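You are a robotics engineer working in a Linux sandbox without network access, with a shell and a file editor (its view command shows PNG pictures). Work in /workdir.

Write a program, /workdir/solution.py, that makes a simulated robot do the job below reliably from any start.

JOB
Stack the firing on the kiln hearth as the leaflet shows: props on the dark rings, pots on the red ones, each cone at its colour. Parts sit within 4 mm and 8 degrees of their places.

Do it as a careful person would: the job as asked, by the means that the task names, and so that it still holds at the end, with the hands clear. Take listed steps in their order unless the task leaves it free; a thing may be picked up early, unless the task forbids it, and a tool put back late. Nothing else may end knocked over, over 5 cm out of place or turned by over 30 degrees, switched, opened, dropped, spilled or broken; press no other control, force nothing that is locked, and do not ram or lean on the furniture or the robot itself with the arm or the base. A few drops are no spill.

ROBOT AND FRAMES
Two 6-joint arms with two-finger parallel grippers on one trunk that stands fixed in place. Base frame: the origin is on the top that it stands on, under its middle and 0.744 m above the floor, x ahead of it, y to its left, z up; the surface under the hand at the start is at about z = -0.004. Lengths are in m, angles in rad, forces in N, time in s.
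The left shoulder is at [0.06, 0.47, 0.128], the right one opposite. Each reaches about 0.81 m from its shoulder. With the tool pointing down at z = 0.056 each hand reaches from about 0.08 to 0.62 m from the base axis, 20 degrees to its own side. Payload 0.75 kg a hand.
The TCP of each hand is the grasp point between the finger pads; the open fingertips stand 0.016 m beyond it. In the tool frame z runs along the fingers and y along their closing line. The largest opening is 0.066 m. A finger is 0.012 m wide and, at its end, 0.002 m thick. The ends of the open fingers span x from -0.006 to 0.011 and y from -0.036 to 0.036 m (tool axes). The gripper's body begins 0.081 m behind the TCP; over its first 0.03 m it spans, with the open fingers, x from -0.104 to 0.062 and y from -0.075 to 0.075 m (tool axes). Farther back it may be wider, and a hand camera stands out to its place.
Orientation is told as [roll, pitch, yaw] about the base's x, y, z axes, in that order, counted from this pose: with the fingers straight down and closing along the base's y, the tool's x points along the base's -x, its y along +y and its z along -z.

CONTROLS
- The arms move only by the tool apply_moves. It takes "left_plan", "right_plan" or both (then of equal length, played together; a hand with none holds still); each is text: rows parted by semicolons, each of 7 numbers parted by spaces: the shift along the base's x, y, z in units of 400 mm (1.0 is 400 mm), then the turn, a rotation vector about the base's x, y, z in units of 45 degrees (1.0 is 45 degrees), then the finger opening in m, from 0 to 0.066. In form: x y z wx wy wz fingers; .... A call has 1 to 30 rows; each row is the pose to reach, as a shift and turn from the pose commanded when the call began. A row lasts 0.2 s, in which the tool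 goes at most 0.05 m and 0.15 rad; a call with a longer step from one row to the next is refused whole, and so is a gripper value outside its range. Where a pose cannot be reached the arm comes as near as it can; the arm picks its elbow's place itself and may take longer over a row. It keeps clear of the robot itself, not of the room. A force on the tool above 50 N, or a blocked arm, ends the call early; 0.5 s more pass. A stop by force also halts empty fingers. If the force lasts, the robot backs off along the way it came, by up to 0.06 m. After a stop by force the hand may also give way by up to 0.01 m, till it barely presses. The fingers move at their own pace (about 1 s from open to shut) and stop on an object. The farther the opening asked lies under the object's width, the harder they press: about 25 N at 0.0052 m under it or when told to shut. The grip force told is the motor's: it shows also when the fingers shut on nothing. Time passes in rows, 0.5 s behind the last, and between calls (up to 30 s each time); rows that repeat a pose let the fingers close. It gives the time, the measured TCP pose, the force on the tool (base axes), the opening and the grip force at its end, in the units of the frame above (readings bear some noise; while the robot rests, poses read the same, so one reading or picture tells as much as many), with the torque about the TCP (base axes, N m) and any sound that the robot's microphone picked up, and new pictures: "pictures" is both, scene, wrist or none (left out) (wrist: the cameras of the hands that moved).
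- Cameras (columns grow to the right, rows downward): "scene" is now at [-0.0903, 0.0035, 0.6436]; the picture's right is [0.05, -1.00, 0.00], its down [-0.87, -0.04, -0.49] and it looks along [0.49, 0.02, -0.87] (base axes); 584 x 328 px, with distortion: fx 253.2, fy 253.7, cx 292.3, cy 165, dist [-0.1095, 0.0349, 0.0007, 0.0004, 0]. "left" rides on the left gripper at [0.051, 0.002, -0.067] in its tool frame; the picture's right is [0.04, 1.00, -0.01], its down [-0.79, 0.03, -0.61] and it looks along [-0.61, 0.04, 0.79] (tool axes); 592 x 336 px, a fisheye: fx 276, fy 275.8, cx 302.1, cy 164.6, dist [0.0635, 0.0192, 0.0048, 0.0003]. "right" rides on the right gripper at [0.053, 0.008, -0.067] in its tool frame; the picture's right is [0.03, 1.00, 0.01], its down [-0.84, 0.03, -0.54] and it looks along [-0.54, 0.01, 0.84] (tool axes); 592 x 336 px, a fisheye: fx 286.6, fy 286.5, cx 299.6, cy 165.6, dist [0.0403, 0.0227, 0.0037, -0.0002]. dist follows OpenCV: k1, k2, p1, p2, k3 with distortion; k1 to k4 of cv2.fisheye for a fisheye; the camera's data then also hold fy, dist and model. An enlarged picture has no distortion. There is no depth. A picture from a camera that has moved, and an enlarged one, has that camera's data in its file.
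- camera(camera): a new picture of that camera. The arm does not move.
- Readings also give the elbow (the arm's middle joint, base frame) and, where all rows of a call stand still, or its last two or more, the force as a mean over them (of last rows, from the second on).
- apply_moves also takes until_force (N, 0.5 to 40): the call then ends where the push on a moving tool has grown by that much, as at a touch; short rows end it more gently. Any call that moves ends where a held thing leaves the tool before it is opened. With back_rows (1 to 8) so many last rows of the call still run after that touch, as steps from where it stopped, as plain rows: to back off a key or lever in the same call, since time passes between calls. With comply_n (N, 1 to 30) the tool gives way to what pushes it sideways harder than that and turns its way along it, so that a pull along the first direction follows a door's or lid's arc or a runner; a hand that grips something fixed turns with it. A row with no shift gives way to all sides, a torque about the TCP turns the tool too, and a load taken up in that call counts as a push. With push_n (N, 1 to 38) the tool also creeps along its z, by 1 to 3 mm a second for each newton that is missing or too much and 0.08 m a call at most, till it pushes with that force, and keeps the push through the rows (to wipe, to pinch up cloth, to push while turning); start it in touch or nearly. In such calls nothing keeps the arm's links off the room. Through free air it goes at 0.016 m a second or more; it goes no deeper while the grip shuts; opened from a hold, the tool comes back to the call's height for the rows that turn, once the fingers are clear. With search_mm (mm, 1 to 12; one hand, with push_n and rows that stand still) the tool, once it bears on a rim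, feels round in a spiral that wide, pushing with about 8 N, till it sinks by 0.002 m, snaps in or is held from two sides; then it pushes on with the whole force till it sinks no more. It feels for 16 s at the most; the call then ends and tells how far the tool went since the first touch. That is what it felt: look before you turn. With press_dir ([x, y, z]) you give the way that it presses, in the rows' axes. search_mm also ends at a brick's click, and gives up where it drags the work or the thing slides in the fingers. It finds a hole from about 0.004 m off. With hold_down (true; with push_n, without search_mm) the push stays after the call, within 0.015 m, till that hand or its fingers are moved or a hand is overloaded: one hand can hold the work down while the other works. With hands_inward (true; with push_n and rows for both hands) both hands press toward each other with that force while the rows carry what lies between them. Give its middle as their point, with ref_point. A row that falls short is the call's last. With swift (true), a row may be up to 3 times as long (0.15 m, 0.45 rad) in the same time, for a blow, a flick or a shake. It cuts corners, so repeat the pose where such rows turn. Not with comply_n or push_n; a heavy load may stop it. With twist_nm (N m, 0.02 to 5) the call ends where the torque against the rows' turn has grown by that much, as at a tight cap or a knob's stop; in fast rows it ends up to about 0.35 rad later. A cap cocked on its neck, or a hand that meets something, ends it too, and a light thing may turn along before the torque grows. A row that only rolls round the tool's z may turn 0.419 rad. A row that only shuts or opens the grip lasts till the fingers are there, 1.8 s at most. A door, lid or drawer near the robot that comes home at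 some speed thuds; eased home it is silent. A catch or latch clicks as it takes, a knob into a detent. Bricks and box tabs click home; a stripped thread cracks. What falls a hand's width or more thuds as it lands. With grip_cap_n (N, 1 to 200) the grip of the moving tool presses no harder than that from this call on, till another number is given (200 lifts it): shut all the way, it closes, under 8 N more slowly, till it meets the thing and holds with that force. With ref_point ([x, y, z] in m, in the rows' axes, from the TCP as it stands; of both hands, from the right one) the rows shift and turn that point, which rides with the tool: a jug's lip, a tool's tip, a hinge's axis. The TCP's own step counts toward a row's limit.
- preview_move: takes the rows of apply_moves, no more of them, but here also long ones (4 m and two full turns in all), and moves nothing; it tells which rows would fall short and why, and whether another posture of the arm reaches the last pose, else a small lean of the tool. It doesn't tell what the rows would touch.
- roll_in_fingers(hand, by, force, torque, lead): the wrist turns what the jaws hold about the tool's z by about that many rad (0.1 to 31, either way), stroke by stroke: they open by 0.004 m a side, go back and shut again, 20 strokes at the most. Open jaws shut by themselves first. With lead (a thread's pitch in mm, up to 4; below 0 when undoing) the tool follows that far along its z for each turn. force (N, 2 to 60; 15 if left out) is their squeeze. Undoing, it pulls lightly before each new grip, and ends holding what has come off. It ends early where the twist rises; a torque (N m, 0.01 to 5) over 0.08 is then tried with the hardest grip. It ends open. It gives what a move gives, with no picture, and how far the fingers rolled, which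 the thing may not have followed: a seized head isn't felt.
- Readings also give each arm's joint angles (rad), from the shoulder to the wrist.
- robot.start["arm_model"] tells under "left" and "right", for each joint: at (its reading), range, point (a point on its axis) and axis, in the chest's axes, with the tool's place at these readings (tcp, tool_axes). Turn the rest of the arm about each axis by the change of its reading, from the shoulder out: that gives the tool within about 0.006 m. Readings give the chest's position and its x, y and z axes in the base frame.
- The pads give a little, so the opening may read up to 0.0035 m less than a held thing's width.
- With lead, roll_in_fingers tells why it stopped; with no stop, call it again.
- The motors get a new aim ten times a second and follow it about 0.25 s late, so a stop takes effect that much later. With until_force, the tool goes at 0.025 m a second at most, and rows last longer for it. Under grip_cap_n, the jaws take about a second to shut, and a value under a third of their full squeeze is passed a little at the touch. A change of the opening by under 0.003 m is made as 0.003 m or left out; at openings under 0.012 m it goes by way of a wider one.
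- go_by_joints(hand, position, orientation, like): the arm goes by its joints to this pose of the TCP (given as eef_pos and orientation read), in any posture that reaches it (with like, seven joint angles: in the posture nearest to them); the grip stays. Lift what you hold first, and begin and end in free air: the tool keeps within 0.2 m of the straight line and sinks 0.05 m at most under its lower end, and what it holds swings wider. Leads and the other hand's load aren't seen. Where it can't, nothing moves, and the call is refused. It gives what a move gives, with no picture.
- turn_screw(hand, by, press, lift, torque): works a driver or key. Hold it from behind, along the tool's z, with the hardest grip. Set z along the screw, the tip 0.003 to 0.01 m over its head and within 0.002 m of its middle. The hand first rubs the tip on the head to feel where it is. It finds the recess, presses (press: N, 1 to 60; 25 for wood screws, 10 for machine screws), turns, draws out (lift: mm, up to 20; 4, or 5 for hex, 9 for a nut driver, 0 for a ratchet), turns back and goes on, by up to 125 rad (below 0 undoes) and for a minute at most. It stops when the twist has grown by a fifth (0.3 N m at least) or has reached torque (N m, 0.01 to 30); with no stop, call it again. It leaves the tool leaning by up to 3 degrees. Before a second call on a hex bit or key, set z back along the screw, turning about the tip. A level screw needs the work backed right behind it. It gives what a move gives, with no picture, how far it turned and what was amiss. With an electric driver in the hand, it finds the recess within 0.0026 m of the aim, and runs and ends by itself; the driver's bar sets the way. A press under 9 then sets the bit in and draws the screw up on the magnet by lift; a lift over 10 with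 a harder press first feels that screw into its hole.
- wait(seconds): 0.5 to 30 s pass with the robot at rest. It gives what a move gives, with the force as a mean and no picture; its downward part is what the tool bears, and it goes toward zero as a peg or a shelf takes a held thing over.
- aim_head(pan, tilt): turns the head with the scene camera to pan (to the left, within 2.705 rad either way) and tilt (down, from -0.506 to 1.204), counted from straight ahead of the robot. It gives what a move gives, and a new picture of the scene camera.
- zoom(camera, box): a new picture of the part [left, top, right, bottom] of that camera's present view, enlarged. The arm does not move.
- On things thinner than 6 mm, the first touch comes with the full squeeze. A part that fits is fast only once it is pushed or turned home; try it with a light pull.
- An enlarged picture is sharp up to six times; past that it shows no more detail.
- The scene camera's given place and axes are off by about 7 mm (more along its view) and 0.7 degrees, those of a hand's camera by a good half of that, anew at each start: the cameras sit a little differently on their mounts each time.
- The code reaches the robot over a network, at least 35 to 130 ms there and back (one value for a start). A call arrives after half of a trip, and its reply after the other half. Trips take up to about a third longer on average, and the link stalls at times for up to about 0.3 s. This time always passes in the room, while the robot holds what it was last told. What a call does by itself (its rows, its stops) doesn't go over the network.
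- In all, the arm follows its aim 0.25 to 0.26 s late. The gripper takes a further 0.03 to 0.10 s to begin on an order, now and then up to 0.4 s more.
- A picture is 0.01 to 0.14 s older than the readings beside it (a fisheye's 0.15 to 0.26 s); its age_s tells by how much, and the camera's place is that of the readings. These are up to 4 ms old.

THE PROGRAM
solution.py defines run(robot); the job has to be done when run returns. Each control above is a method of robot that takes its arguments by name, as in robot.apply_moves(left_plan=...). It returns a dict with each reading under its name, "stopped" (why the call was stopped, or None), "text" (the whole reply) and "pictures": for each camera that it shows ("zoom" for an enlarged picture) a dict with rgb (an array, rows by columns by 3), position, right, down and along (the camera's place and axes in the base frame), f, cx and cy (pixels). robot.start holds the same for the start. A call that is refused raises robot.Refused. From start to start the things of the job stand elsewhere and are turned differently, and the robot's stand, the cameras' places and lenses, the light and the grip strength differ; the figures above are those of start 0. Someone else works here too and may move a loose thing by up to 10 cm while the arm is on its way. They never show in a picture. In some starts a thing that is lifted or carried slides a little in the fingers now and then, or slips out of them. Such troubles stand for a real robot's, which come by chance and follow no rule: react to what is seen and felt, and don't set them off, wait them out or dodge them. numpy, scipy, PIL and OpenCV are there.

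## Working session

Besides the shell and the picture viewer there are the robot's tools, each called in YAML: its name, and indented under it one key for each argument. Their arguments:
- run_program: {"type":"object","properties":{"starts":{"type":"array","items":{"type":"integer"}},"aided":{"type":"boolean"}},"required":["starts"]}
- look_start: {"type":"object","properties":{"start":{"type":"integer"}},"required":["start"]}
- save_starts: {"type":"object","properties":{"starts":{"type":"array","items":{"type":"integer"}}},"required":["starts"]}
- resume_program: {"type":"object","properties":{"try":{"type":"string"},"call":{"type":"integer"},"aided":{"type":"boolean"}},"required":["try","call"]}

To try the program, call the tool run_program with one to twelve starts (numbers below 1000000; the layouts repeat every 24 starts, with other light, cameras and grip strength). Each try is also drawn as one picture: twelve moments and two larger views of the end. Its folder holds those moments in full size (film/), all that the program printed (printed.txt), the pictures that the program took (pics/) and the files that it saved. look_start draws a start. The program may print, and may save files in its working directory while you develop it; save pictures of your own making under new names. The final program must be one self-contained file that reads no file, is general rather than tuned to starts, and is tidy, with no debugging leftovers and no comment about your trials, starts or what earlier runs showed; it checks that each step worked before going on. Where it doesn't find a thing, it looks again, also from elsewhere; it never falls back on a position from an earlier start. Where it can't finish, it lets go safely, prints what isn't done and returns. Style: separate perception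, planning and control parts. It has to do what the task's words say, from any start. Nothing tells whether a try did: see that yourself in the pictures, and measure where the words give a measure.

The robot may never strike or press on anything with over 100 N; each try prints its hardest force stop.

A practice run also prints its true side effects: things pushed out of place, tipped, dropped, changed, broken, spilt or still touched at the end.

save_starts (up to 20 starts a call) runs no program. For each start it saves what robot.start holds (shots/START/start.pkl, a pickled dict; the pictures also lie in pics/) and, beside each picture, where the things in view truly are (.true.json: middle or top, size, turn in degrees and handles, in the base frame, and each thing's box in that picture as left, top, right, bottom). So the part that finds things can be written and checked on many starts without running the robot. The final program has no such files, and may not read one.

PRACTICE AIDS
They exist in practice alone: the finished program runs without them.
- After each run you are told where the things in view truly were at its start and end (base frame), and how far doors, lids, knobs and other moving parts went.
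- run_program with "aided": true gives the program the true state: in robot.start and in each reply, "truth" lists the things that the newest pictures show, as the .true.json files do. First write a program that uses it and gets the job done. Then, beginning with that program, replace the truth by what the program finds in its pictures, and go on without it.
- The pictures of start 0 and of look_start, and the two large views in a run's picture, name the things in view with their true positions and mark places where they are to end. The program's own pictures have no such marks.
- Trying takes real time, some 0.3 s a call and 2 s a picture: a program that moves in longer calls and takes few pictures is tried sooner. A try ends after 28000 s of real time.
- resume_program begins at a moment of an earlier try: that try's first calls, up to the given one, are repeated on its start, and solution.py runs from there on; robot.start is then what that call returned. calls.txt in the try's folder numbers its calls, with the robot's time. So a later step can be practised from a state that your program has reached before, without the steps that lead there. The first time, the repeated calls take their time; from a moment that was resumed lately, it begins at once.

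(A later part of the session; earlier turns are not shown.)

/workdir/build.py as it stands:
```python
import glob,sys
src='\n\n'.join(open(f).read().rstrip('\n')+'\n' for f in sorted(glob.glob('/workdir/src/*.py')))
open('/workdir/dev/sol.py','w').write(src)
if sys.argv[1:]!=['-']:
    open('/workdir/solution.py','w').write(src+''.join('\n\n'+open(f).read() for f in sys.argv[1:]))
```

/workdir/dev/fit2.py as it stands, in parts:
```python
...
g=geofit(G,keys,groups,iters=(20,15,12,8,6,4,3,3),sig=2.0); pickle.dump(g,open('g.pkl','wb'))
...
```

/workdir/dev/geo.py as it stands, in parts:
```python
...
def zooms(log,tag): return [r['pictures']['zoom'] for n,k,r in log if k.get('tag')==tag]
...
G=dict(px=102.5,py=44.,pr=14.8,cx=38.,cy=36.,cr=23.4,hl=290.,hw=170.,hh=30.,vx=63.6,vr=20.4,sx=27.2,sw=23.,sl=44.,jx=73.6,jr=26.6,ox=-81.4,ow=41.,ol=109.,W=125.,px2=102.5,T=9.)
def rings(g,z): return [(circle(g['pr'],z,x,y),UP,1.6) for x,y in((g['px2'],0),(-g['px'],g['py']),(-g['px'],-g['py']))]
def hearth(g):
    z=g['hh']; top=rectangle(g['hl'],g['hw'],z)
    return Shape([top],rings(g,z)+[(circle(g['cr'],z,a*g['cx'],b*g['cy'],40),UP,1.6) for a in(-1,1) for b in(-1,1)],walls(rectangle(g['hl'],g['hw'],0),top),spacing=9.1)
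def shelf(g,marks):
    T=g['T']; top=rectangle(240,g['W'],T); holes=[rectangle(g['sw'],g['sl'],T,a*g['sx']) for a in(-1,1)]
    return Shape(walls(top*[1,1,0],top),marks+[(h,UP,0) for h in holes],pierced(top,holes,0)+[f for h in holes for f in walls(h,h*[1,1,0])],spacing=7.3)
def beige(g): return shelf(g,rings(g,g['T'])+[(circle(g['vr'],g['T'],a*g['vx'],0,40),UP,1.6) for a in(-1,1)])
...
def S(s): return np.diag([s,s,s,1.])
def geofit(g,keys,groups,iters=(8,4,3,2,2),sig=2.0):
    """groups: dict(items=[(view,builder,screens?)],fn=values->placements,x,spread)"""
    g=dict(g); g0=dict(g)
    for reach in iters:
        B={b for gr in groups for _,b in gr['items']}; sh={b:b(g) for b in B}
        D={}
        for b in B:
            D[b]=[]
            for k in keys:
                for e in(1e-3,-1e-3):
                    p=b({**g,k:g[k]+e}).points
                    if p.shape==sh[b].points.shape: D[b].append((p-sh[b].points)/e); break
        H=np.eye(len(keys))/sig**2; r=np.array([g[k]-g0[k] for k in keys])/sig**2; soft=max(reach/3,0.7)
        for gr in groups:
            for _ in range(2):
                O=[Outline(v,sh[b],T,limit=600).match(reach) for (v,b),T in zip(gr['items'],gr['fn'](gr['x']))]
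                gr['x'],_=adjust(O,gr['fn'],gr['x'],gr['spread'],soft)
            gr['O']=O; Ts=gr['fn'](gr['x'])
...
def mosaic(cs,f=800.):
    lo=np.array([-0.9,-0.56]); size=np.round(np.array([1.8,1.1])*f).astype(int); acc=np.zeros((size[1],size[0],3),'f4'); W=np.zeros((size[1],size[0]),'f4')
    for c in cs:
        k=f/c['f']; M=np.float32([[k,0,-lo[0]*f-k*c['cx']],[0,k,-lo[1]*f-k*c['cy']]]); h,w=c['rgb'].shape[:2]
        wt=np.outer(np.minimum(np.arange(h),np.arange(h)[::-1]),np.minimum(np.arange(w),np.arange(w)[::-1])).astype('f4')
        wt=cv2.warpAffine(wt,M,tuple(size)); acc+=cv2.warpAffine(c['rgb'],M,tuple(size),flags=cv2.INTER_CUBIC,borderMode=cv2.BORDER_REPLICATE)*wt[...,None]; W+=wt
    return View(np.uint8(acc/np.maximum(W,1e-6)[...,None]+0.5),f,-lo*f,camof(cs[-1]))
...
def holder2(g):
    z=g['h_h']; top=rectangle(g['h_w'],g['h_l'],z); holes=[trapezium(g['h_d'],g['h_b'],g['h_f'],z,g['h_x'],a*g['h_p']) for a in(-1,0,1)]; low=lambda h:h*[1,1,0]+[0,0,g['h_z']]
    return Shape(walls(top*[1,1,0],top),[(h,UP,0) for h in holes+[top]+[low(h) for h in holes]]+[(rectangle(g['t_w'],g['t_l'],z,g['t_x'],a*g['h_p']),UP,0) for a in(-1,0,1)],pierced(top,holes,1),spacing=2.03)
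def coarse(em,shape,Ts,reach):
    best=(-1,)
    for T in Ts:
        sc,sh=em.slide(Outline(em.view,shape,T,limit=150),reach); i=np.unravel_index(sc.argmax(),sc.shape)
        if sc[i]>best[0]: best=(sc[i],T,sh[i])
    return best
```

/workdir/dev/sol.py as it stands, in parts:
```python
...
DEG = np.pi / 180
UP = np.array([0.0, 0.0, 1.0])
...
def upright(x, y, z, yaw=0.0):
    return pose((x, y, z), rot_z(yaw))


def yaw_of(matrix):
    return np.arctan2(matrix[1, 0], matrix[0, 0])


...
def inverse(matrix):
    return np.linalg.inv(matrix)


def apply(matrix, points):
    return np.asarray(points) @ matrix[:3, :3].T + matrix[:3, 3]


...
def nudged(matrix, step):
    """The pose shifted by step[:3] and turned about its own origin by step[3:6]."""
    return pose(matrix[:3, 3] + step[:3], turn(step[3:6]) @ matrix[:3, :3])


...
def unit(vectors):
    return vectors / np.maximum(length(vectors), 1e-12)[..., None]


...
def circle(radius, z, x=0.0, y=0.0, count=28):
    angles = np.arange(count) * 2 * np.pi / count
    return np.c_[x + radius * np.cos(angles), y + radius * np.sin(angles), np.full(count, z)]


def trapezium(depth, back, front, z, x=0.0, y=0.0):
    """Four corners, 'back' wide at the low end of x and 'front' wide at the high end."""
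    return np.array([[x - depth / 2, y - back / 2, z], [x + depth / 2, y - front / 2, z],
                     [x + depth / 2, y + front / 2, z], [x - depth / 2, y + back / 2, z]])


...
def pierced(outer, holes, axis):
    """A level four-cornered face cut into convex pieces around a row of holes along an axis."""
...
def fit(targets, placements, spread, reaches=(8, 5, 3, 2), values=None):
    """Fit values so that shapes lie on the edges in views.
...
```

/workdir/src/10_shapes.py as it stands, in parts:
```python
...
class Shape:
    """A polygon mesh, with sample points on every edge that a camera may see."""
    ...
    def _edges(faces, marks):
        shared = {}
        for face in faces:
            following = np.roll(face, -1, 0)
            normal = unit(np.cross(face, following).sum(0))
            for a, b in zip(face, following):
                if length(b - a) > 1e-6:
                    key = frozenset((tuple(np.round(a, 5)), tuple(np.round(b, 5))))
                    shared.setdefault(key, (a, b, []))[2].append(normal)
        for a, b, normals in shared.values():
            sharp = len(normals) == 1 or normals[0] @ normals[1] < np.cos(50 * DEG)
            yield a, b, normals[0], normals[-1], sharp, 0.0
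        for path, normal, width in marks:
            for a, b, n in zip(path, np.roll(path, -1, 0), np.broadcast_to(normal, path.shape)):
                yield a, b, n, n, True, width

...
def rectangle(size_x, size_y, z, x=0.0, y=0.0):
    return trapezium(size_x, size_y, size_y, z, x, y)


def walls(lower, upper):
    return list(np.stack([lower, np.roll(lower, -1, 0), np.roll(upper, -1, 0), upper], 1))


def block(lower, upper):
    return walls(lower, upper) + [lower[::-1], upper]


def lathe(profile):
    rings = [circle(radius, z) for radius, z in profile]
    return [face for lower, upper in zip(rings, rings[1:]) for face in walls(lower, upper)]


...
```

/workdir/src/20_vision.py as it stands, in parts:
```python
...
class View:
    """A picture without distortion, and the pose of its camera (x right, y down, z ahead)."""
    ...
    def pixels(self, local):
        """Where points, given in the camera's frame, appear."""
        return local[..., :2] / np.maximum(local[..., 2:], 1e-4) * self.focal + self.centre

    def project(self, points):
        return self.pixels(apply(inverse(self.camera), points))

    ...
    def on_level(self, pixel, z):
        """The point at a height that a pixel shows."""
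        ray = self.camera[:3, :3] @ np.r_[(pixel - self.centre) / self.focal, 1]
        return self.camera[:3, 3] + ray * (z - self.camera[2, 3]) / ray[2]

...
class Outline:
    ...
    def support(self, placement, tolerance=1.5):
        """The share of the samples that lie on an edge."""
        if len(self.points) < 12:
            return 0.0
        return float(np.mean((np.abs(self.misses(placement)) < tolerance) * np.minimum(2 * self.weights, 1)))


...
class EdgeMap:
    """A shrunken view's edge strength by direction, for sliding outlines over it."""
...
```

View /workdir/pics/m.png

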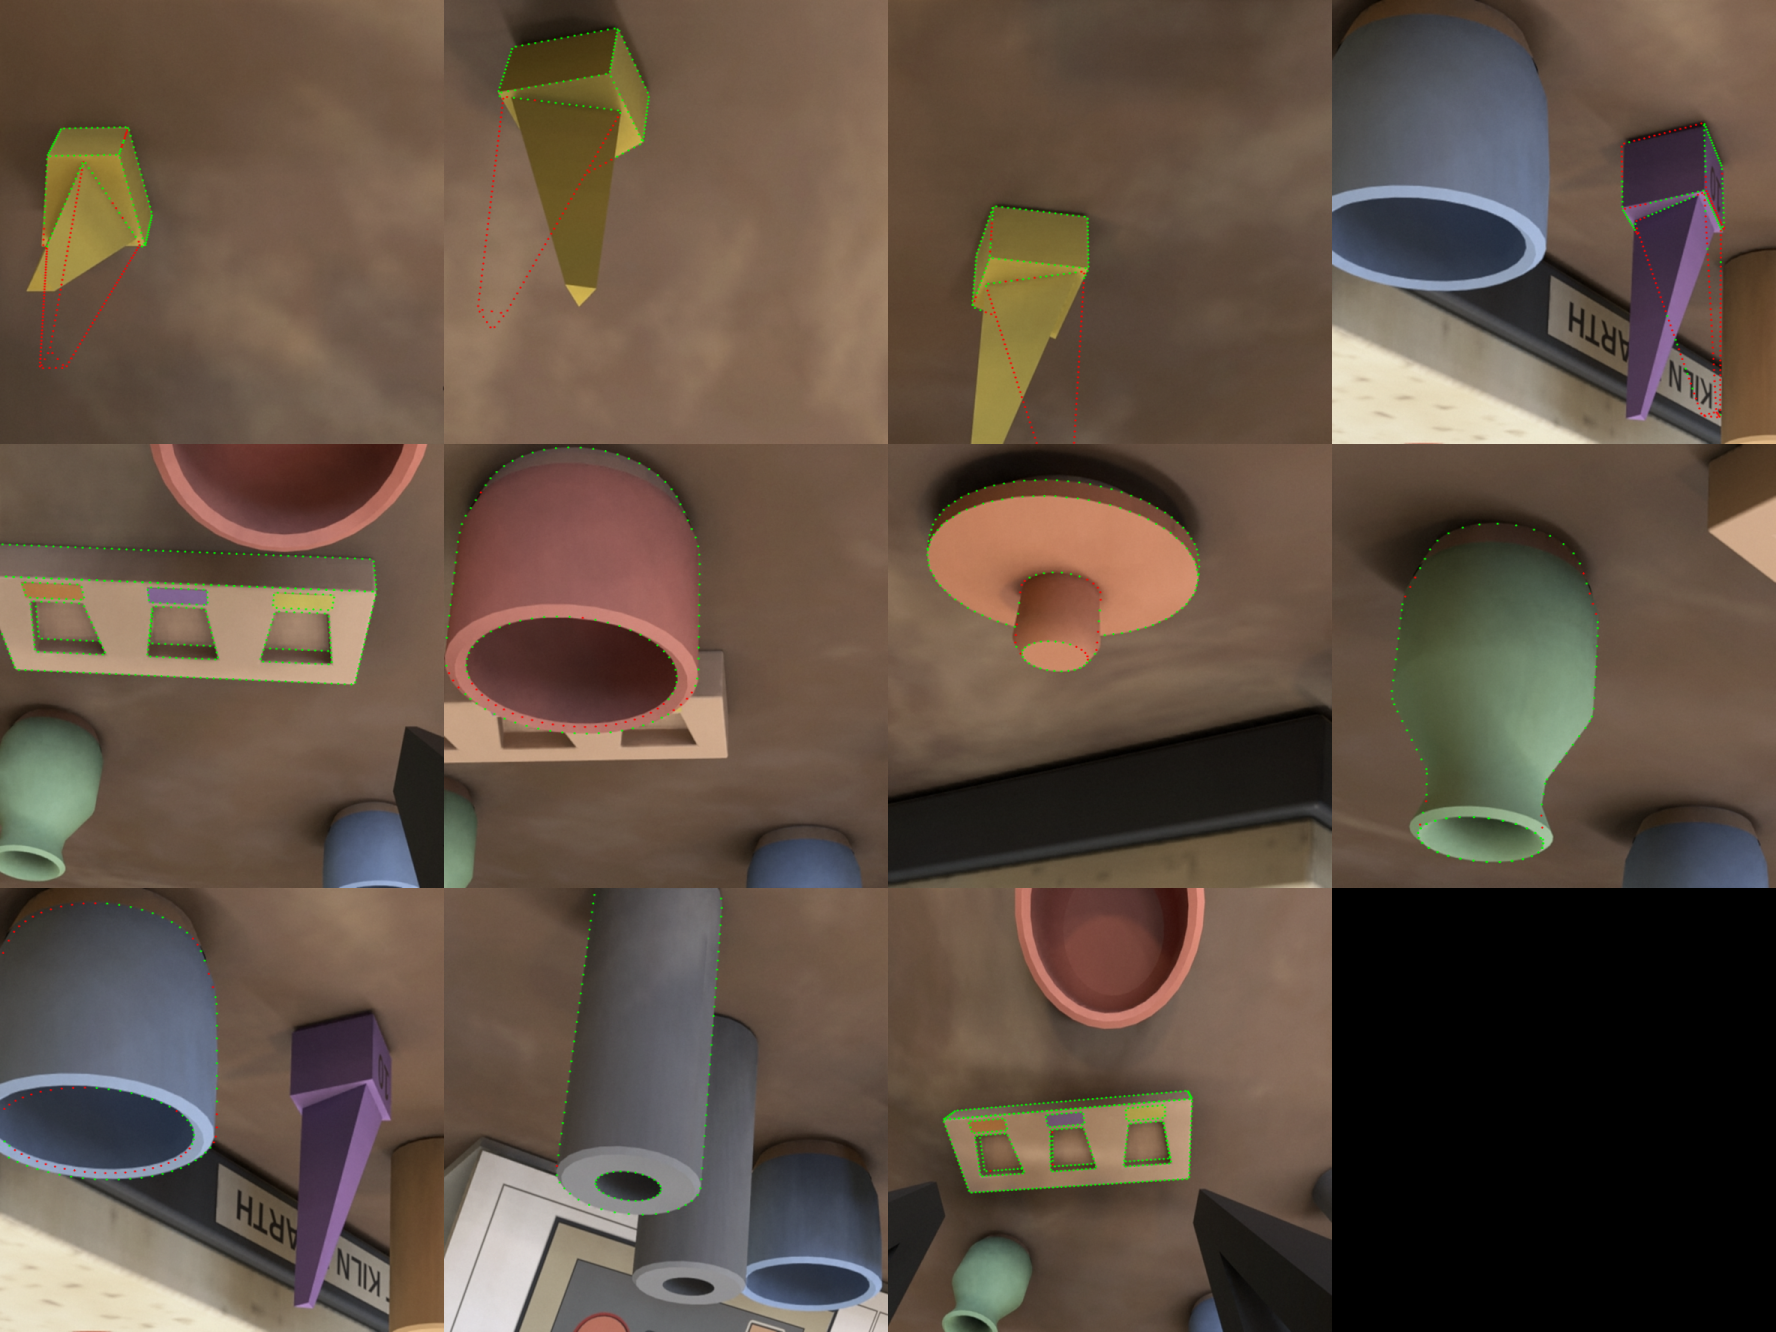

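```bash
cd /workdir/dev; python3 - <<'EOF'
s=open('geo.py').read()
s=s.replace("""            for k in keys:
                for e in(1e-3,-1e-3):""","""            class Rec(dict):
                def __getitem__(s,k): used.add(k); return dict.__getitem__(s,k)
            used=set(); b(Rec(g))
            for k in keys:
                if k not in used: D[b].append(sh[b].points*0); continue
                for e in(1e-3,-1e-3):""")
s+='''
G.update(p_r=13.,p_b=5.9,p_c=1.,c_i=17.3,c_g=17.9,c_gz=5.,c_f=16.,c_r1=20.5,j_i=20.,j_g=22.,j_gz=4.,j_f=20.,j_z=10.,v_g=15.,v_gz=5.,v_f=13.,v_z1=14.,v_z2=31.,v_n=10.3,v_n2=10.,v_l=12.,v_i=10.2,v_h=56.5,
 l_z1=7.,l_z2=10.,l_z3=14.,l_k=7.3,l_k2=7.5,l_t=6.,k_d=16.57,k_h=13.57,k_x0=-7.3,k_x1=7.3,k_w=7.6,k_H=54.,k_X0=1.5,k_X1=5.5,k_W=2.,h_h=13.2,h_d=19.5,h_b=21.6,h_f=14.75,h_z=7.7,t_x=13.7)
def prop(g,h): r,c=g['p_r'],g['p_c']; return Shape(lathe([(0,0.5),(r,0.5),(r,h-c),(g['p_b'],h),(g['p_b'],1)]),spacing=2.23)
def cup(g): return Shape(lathe([(0,g['c_gz']),(g['c_g'],g['c_gz']),(g['c_r1'],g['c_z']),(g['c_r'],g['c_h']-.8),(g['c_i'],g['c_h']),(g['c_i'],14)]),plain=lathe([(g['c_i'],14),(13,6),(0,6)]),spacing=2.53)
def jar(g): return Shape(lathe([(0,g['j_gz']),(g['j_g'],g['j_gz']),(g['j_r'],g['j_z']),(g['j_r'],g['j_h']-.8),(g['j_i'],g['j_h']),(g['j_i'],10)]),plain=lathe([(g['j_i'],10),(16,6),(0,6)]),spacing=2.53)
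def vase(g): return Shape(lathe([(0,g['v_gz']),(g['v_g'],g['v_gz']),(g['v_r'],g['v_z1']),(g['v_r'],g['v_z2']),(g['v_n'],g['v_z3']),(g['v_n2'],g['v_z4']),(g['v_l'],g['v_h']-.7),(g['v_i'],g['v_h']),(7,48),(7,8)]),spacing=2.23)
def lid(g): return Shape(lathe([(0,g['l_z1']),(g['l_r'],g['l_z1']),(g['l_r'],g['l_z2']),(g['l_k'],g['l_z3']),(g['l_k2'],g['l_z4']),(g['l_t'],g['l_h']),(0,g['l_h'])]),spacing=2.03)
'''
open('geo.py','w').write(s)
s=open('../src/10_shapes.py').read()
s=s.replace("sharp = len(normals) == 1 or normals[0] @ normals[1] < np.cos(50 * DEG)","sharp = normals[0] @ normals[-1] < np.cos(50 * DEG)")
open('../src/10_shapes.py','w').write(s)
s=open('geo.py').read()
s=s.replace("Shape([top],rings(g,z)+","Shape([],[(top,UP,0)]+rings(g,z)+").replace("walls(rectangle(g['hl'],g['hw'],0),top),spacing","block(rectangle(g['hl'],g['hw'],0),top),spacing")
s=s.replace("Shape(walls(top*[1,1,0],top),marks+[(h,UP,0) for h in holes]","Shape(block(top*[1,1,0],top)[:-1],marks+[(h,UP,0) for h in holes+[top]]")
s=s.replace("return Shape(walls(top*[1,1,0],top),[(h,UP,0) for h in holes+[top]+[low(h)","return Shape(block(top*[1,1,0],top)[:-1],[(h,UP,0) for h in holes+[top]+[low(h)")
open('geo.py','w').write(s)
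EOF
python3 ../build.py -; sed -i "s/'h_l')\]/'h_l','c_h','j_h','v_h','l_h')]/" fit2.py; time python3 fit2.py; python3 -c "
import cv2; cv2.imwrite('../pics/m.png',cv2.resize(cv2.imread('../pics/m.png'),None,fx=.7,fy=.7,interpolation=cv2.INTER_AREA))"
```

```text
p_r=13.11(0.33) p_b=5.90(0.17) p_c=0.88(0.13) c_i=18.24(0.21) c_g=18.33(0.32) c_gz=6.17(0.34) c_z=13.97(1.27) c_r1=20.68(0.33) j_i=20.16(0.10) j_g=20.57(0.25) j_gz=1.82(0.30) j_z=10.95(0.63) v_g=14.85(0.38) v_gz=3.14(0.42) v_z1=12.44(0.88) v_z2=30.75(0.27) v_n=10.39(0.32) v_z3=44.03(0.64) v_z4=49.57(0.72) v_n2=9.95(0.24) v_l=12.35(0.17) v_i=10.79(0.14) l_z1=6.95(0.12) l_z2=10.00(0.10) l_z3=13.96(0.19) l_k=7.07(0.16) l_t=6.03(0.09) l_z4=24.00(0.37) k_d=16.38(0.17) k_f=11.84(0.15) k_h=13.36(0.21) k_x0=-6.81(0.09) k_x1=7.29(0.10) k_w=7.72(0.10) k_H=53.50(0.70) k_X0=4.48(0.23) k_X1=7.70(0.23) k_W=1.87(0.09) h_w=35.92(0.17) h_h=13.25(0.16) h_p=34.05(0.07) h_d=19.53(0.16) h_b=21.60(0.19) h_f=14.74(0.20) h_x=0.08(0.08) h_z=7.71(0.20) t_x=13.73(0.11) t_w=5.21(0.12) t_l=16.13(0.21) c_f=16.00(2.00) j_f=20.00(2.00) v_f=13.00(2.00) l_k2=8.01(0.13)
real	0m19.024s
user	0m20.462s
sys	0m0.173s
```

View /workdir/pics/m.png

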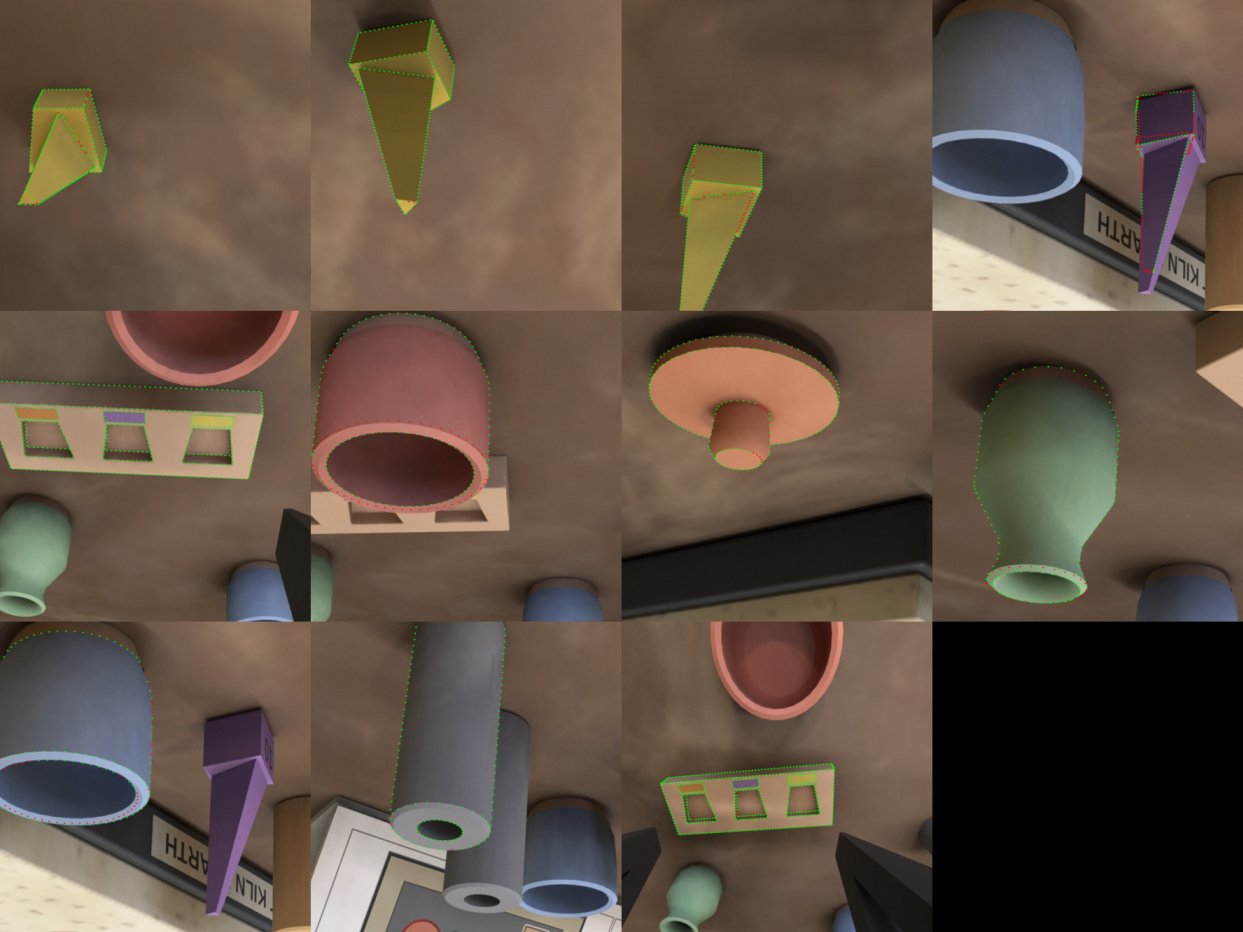

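```bash
cd /workdir; cat > src/11_parts.py <<'EOF'
# The hearth and the shelves have x toward their single dark ring.
PROP_SPOTS = [(-102, 44), (-102, -44), (102, 0)]
CUP_SPOTS = [(-38, 36), (38, 36), (-38, -36), (38, -36)]
VASE_SPOTS = [(-63, 0), (63, 0)]
JAR_SPOT, HOLDER_SPOT = (74, 0), (-80, 0)
SOCKET_SPOTS = [(0, 34), (0, 0), (0, -34)]
HEARTH_TOP, SHELF_TOP, HOLDER_TOP, SOCKET_FLOOR, TAB_X = 43, 9, 13.2, 7.7, 13.7
SHORT_PROP, TALL_PROP, JAR_TOP, LID_PLUG = 50, 66, 38, 7
PAINT = 1.6


def rings(spots, radius, z):
    return [(circle(radius, z, x, y, 40), UP, PAINT) for x, y in spots]


def hearth_shape(scale):
    top = rectangle(290, 170, HEARTH_TOP)
    marks = [(top, UP, 0)] + rings(PROP_SPOTS, 14.6, HEARTH_TOP) + rings(CUP_SPOTS, 23, HEARTH_TOP)
    return Shape([], marks, block(rectangle(298, 178, 0), top), scale, 9)


def shelf_shape(marks, scale):
    top = rectangle(240, 125, SHELF_TOP)
    slots = [rectangle(24, 44, SHELF_TOP, x) for x in (-27, 27)]
    inside = pierced(top, slots, 0) + [face for slot in slots for face in walls(slot, slot * [1, 1, 0])]
    borders = [(path, UP, 0) for path in slots + [top]]
    return Shape(block(top * [1, 1, 0], top)[:-1], marks + borders, inside, scale, 5)


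def beige_shelf_shape(scale):
    return shelf_shape(rings(PROP_SPOTS, 14.6, SHELF_TOP) + rings(VASE_SPOTS, 20, SHELF_TOP), scale)


def grey_shelf_shape(scale):
    frame = (rectangle(40, 110, SHELF_TOP, *HOLDER_SPOT), UP, PAINT)
    return shelf_shape(rings([JAR_SPOT], 26, SHELF_TOP) + [frame], scale)


def prop_shape(height):
    return lambda scale: Shape(lathe([(0, 0), (13, 0.5), (13, height - 0.9), (5.9, height), (5.9, 1)]),
                               scale=scale)


def pot_shape(foot, profile, hollow):
    """A pot whose glaze begins at the first point of its profile."""
    glaze = circle(profile[0][0] + 0.05, profile[0][1])
    mark = (glaze, unit(unit(glaze * [1, 1, 0]) - 0.3 * UP), 0)
    return lambda scale: Shape(lathe([(0, 0), (foot, 0)] + profile), [mark],
                               lathe(profile[-1:] + hollow), scale, 2.5)


cup_shape = pot_shape(16.5, [(18.3, 6), (20.7, 14), (21, 39.2), (18, 40), (18, 14)], [(13, 6), (0, 6)])
jar_shape = pot_shape(20, [(22.3, 5), (24, 11), (24, 37.2), (20.2, 38), (20.2, 10)], [(16, 6), (0, 6)])
vase_shape = pot_shape(13.5, [(15.6, 6), (18, 13), (18, 30.7), (10.4, 44), (10, 49.6), (12.3, 55.8),
                              (10.8, 56.5), (7, 48)], [(7, 8), (0, 8)])


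def lid_shape(scale):
    return Shape(lathe([(0, LID_PLUG), (25, LID_PLUG), (25, 10), (7, 14), (8, 24), (6, 27), (0, 27)]),
                 plain=lathe([(0, 0), (18, 0), (18, LID_PLUG)]), scale=scale)


def holder_shape(scale):
    top = rectangle(36, 106, HOLDER_TOP)
    mouths, floors = ([trapezium(19.5, 21.6, 14.75, z, *spot) for spot in SOCKET_SPOTS[::-1]]
                      for z in (HOLDER_TOP, SOCKET_FLOOR))
    tabs = [rectangle(5.2, 16.1, HOLDER_TOP, TAB_X, y) for _, y in SOCKET_SPOTS]
    borders = [(path, UP, 0) for path in [top] + mouths + floors + tabs]
    return Shape(block(top * [1, 1, 0], top)[:-1], borders, pierced(top, mouths, 1), scale)


def cone_shape(scale):
    def triangle(back, front, half, z):
        return np.array([[back, -half, z], [front, 0, z], [back, half, z]])

    foot = block(trapezium(16.4, 18, 11.85, 0), trapezium(16.4, 18, 11.85, 13.4))
    spike = block(triangle(-6.8, 7.3, 7.7, 13.4), triangle(4.5, 7.7, 1.9, 53.5))
    return Shape(foot + spike, scale=scale, spacing=1.2)
EOF
python3 build.py -; cd dev; cat > fit3.py <<'EOF'
from geo import *; import time
SH={'short prop':prop_shape(50),'tall prop':prop_shape(66),'tasting cup':cup_shape,'bud vase':vase_shape,'salt jar':jar_shape,'salt jar lid':lid_shape,'beige kiln shelf':beige_shelf_shape,'grey kiln shelf':grey_shelf_shape}
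SH={k:f(1) for k,f in SH.items()}; HS=hearth_shape(1)
def inner(v,shape,T):
    m=np.zeros(v.rgb.shape[:2],np.uint8)
    for t in v.pixels(apply(T,shape.triangles)): cv2.fillConvexPoly(m,np.int32(t*16),1,8,4)
    return v.features[cv2.erode(m,np.ones((5,5)))>0]
if __name__=='__main__':
  cal=pickle.load(open('cal.pkl','rb')); np.set_printoptions(precision=2,suppress=True,linewidth=200); col={}
  for s in cal:
    log=pickle.load(open(f'/workdir/runs/007_start{s}/log.pkl','rb')); tr=log[0][2]['truth']; c=cal[s]; M=mosaic(zooms(log,'tile')); em=EdgeMap(M,1.5); sc=tr[6]['size'][0]/0.24
    P=[upright(*t['centre'][:2],t['centre'][2]-0.0045*sc if 'shelf' in t['name'] else c['tz'],t['yaw']*DEG) for t in tr]; shp=[SH[t['name']] for t in tr]
    Ci=inverse(M.camera); shifts=np.array([coarse(em,a,[Ci@p@S(sc)],35)[2] for a,p in zip(shp,P)])
    from scipy.optimize import least_squares
    mid=np.array([t['centre'] for t in tr]); px=M.project(mid)+shifts
    x0=least_squares(lambda x:np.r_[(M.pixels(apply(inverse(nudged(M.camera,x)),mid))-px).ravel(),x/0.01],np.zeros(6),loss='cauchy').x
    Hc=inverse(c['C'])@c['H']; H=nudged(M.camera,x0)@Hc; Vv=View(M.rgb,M.focal,M.centre,nudged(M.camera,x0)); p=Vv.on_level(M.pixels(apply(Hc,[0,0,0.043*sc])),c['tz']+0.043*sc); H=upright(p[0],p[1],c['tz'],yaw_of(H))
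    def fn(x):
        Ci=inverse(nudged(M.camera,x[:6])); s_=S(sc+x[6])
        return [Ci@nudged(H,[x[7],x[8],x[9],0,0,x[10]])@s_]+[Ci@nudged(p,[*x[11+4*i:14+4*i],0,0,x[14+4*i]])@s_ for i,p in enumerate(P)]
    sp=np.array([.01]*3+[.015]*3+[.0015,.03,.03,.003,.1]+[.0003,.0003,.0002,.006]*16)
    x,_,O=fit([(M,a,()) for a in [HS]+shp],fn,sp,(6,4,2,2),np.r_[x0,np.zeros(len(sp)-6)]); Ts=fn(x)
    print(s,x[:3]*1000,x[3:6]/DEG,'ds %.4f hz %.1f'%(x[6],x[9]*1000),np.array([o.support(T,1) for o,T in zip(O,Ts)]))
    c.update(C=nudged(M.camera,x[:6]),s=sc+x[6],H=nudged(H,[x[7],x[8],x[9],0,0,x[10]]),P=[(t['name'],nudged(p,[*x[11+4*i:14+4*i],0,0,x[14+4*i]])) for i,(p,t) in enumerate(zip(P,tr))])
    white=np.median(inner(M,HS,Ts[0]),0); c['white']=white; col.setdefault('white',[]).append(white); col.setdefault('table',[]).append(np.median(M.features[450:600,500:1100].reshape(-1,3),0)-white)
    for t,a,T in zip(tr,shp,Ts[1:]): col.setdefault(t['name'],[]).append(np.median(inner(M,a,T),0)-white)
  for k,v in col.items(): v=np.array(v); print(k,v.mean(0),v.std(0),v.min(0),v.max(0))
  pickle.dump(cal,open('cal2.pkl','wb'))
EOF
time python3 fit3.py
```

```text
0 [-6.19  0.54 11.66] [ 0.39 -0.73 -0.35] ds -0.0001 hz 1.7 [0.92 0.96 0.82 0.97 0.9  0.96 0.93 0.94 0.93 0.7  0.8  0.62 0.75 0.36 0.74 0.69 0.88]
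1 [ 3.65 -4.06 -0.14] [ 0.01  0.95 -0.07] ds 0.0008 hz 2.5 [0.92 0.95 0.97 0.97 0.93 0.98 0.88 0.97 0.94 0.74 0.63 0.77 0.74 0.49 0.64 0.41 0.81]
2 [-0.47  1.84 -3.57] [ 0.4   0.04 -0.41] ds 0.0005 hz 2.7 [0.92 0.97 0.97 0.98 0.98 0.98 0.86 0.94 0.98 0.72 0.75 0.61 0.66 0.64 0.56 0.42 0.88]
3 [-1.89 -2.49 15.81] [-0.56  0.39  0.32] ds 0.0005 hz 2.1 [0.92 0.97 0.77 0.9  0.88 0.97 0.81 0.31 0.31 0.75 0.6  0.78 0.78 0.57 0.44 0.68 0.81]
4 [-4.25 -5.52  4.68] [ 0.27 -0.38 -0.07] ds -0.0013 hz 2.1 [0.92 0.97 0.94 0.97 0.98 0.88 0.96 0.98 0.98 0.77 0.73 0.73 0.71 0.48 0.5  0.59 0.97]
5 [ 2.22 -0.89  8.98] [-0.14  0.17  0.33] ds -0.0001 hz 1.6 [0.92 0.94 0.97 0.97 0.98 0.97 0.97 0.98 0.96 0.79 0.74 0.74 0.79 0.78 0.81 0.59 0.84]
6 [ 7.33 -6.53 -7.2 ] [-1.19  1.1   0.29] ds 0.0021 hz 2.2 [0.92 0.97 0.96 0.97 0.95 0.86 0.93 0.96 0.25 0.73 0.77 0.75 0.69 0.38 0.5  0.66 0.79]
7 [10.91  1.64  6.69] [-0.16  0.15 -0.13] ds 0.0014 hz 1.8 [0.92 0.88 0.94 0.96 0.97 0.79 0.96 0.34 0.93 0.63 0.78 0.78 0.8  0.55 0.5  0.56 0.75]
8 [-7.64 -2.15  9.99] [ 0.68 -0.13  0.27] ds 0.0014 hz 2.0 [0.92 0.83 0.9  0.84 0.98 0.93 0.96 0.94 0.91 0.76 0.78 0.73 0.74 0.56 0.64 0.67 0.81]
10 [0.31 5.43 4.59] [-0.41 -0.32 -0.61] ds 0.0000 hz 1.9 [0.92 0.97 0.93 0.86 0.95 0.89 0.95 0.98 0.98 0.69 0.83 0.75 0.79 0.6  0.77 0.57 0.76]
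11 [-0.26  8.54 18.96] [ 0.47 -0.63  0.97] ds 0.0003 hz 1.5 [0.92 0.97 0.91 0.97 0.93 0.97 0.88 0.35 0.98 0.69 0.81 0.77 0.8  0.7  0.67 0.68 0.82]
white [5.39 0.06 0.21] [0.06 0.04 0.07] [5.28 0.   0.1 ] [5.49 0.17 0.36]
table [-0.8   0.15  0.05] [0.09 0.04 0.07] [-0.98  0.07 -0.02] [-0.66  0.21  0.18]
short prop [-0.56  0.13  0.24] [0.12 0.02 0.05] [-0.77  0.08  0.14] [-0.23  0.17  0.35]
tall prop [-0.8  -0.04 -0.17] [0.08 0.02 0.04] [-0.98 -0.08 -0.24] [-0.64  0.   -0.07]
beige kiln shelf [-0.21  0.13  0.25] [0.05 0.02 0.05] [-0.31  0.1   0.19] [-0.15  0.16  0.35]
grey kiln shelf [-0.45 -0.04 -0.15] [0.04 0.01 0.01] [-0.51 -0.06 -0.17] [-0.39 -0.02 -0.13]
tasting cup [-0.95 -0.17 -0.37] [0.1  0.02 0.04] [-1.19 -0.21 -0.44] [-0.75 -0.13 -0.3 ]
bud vase [-0.56 -0.21 -0.02] [0.08 0.02 0.03] [-0.78 -0.25 -0.09] [-0.42 -0.15  0.04]
salt jar [-0.93  0.39  0.18] [0.08 0.04 0.04] [-1.13  0.31  0.1 ] [-0.8   0.46  0.23]
salt jar lid [-0.41  0.36  0.22] [0.09 0.03 0.05] [-0.57  0.32  0.12] [-0.21  0.42  0.31]
real	0m13.098s
user	0m22.072s
sys	0m0.385s
```

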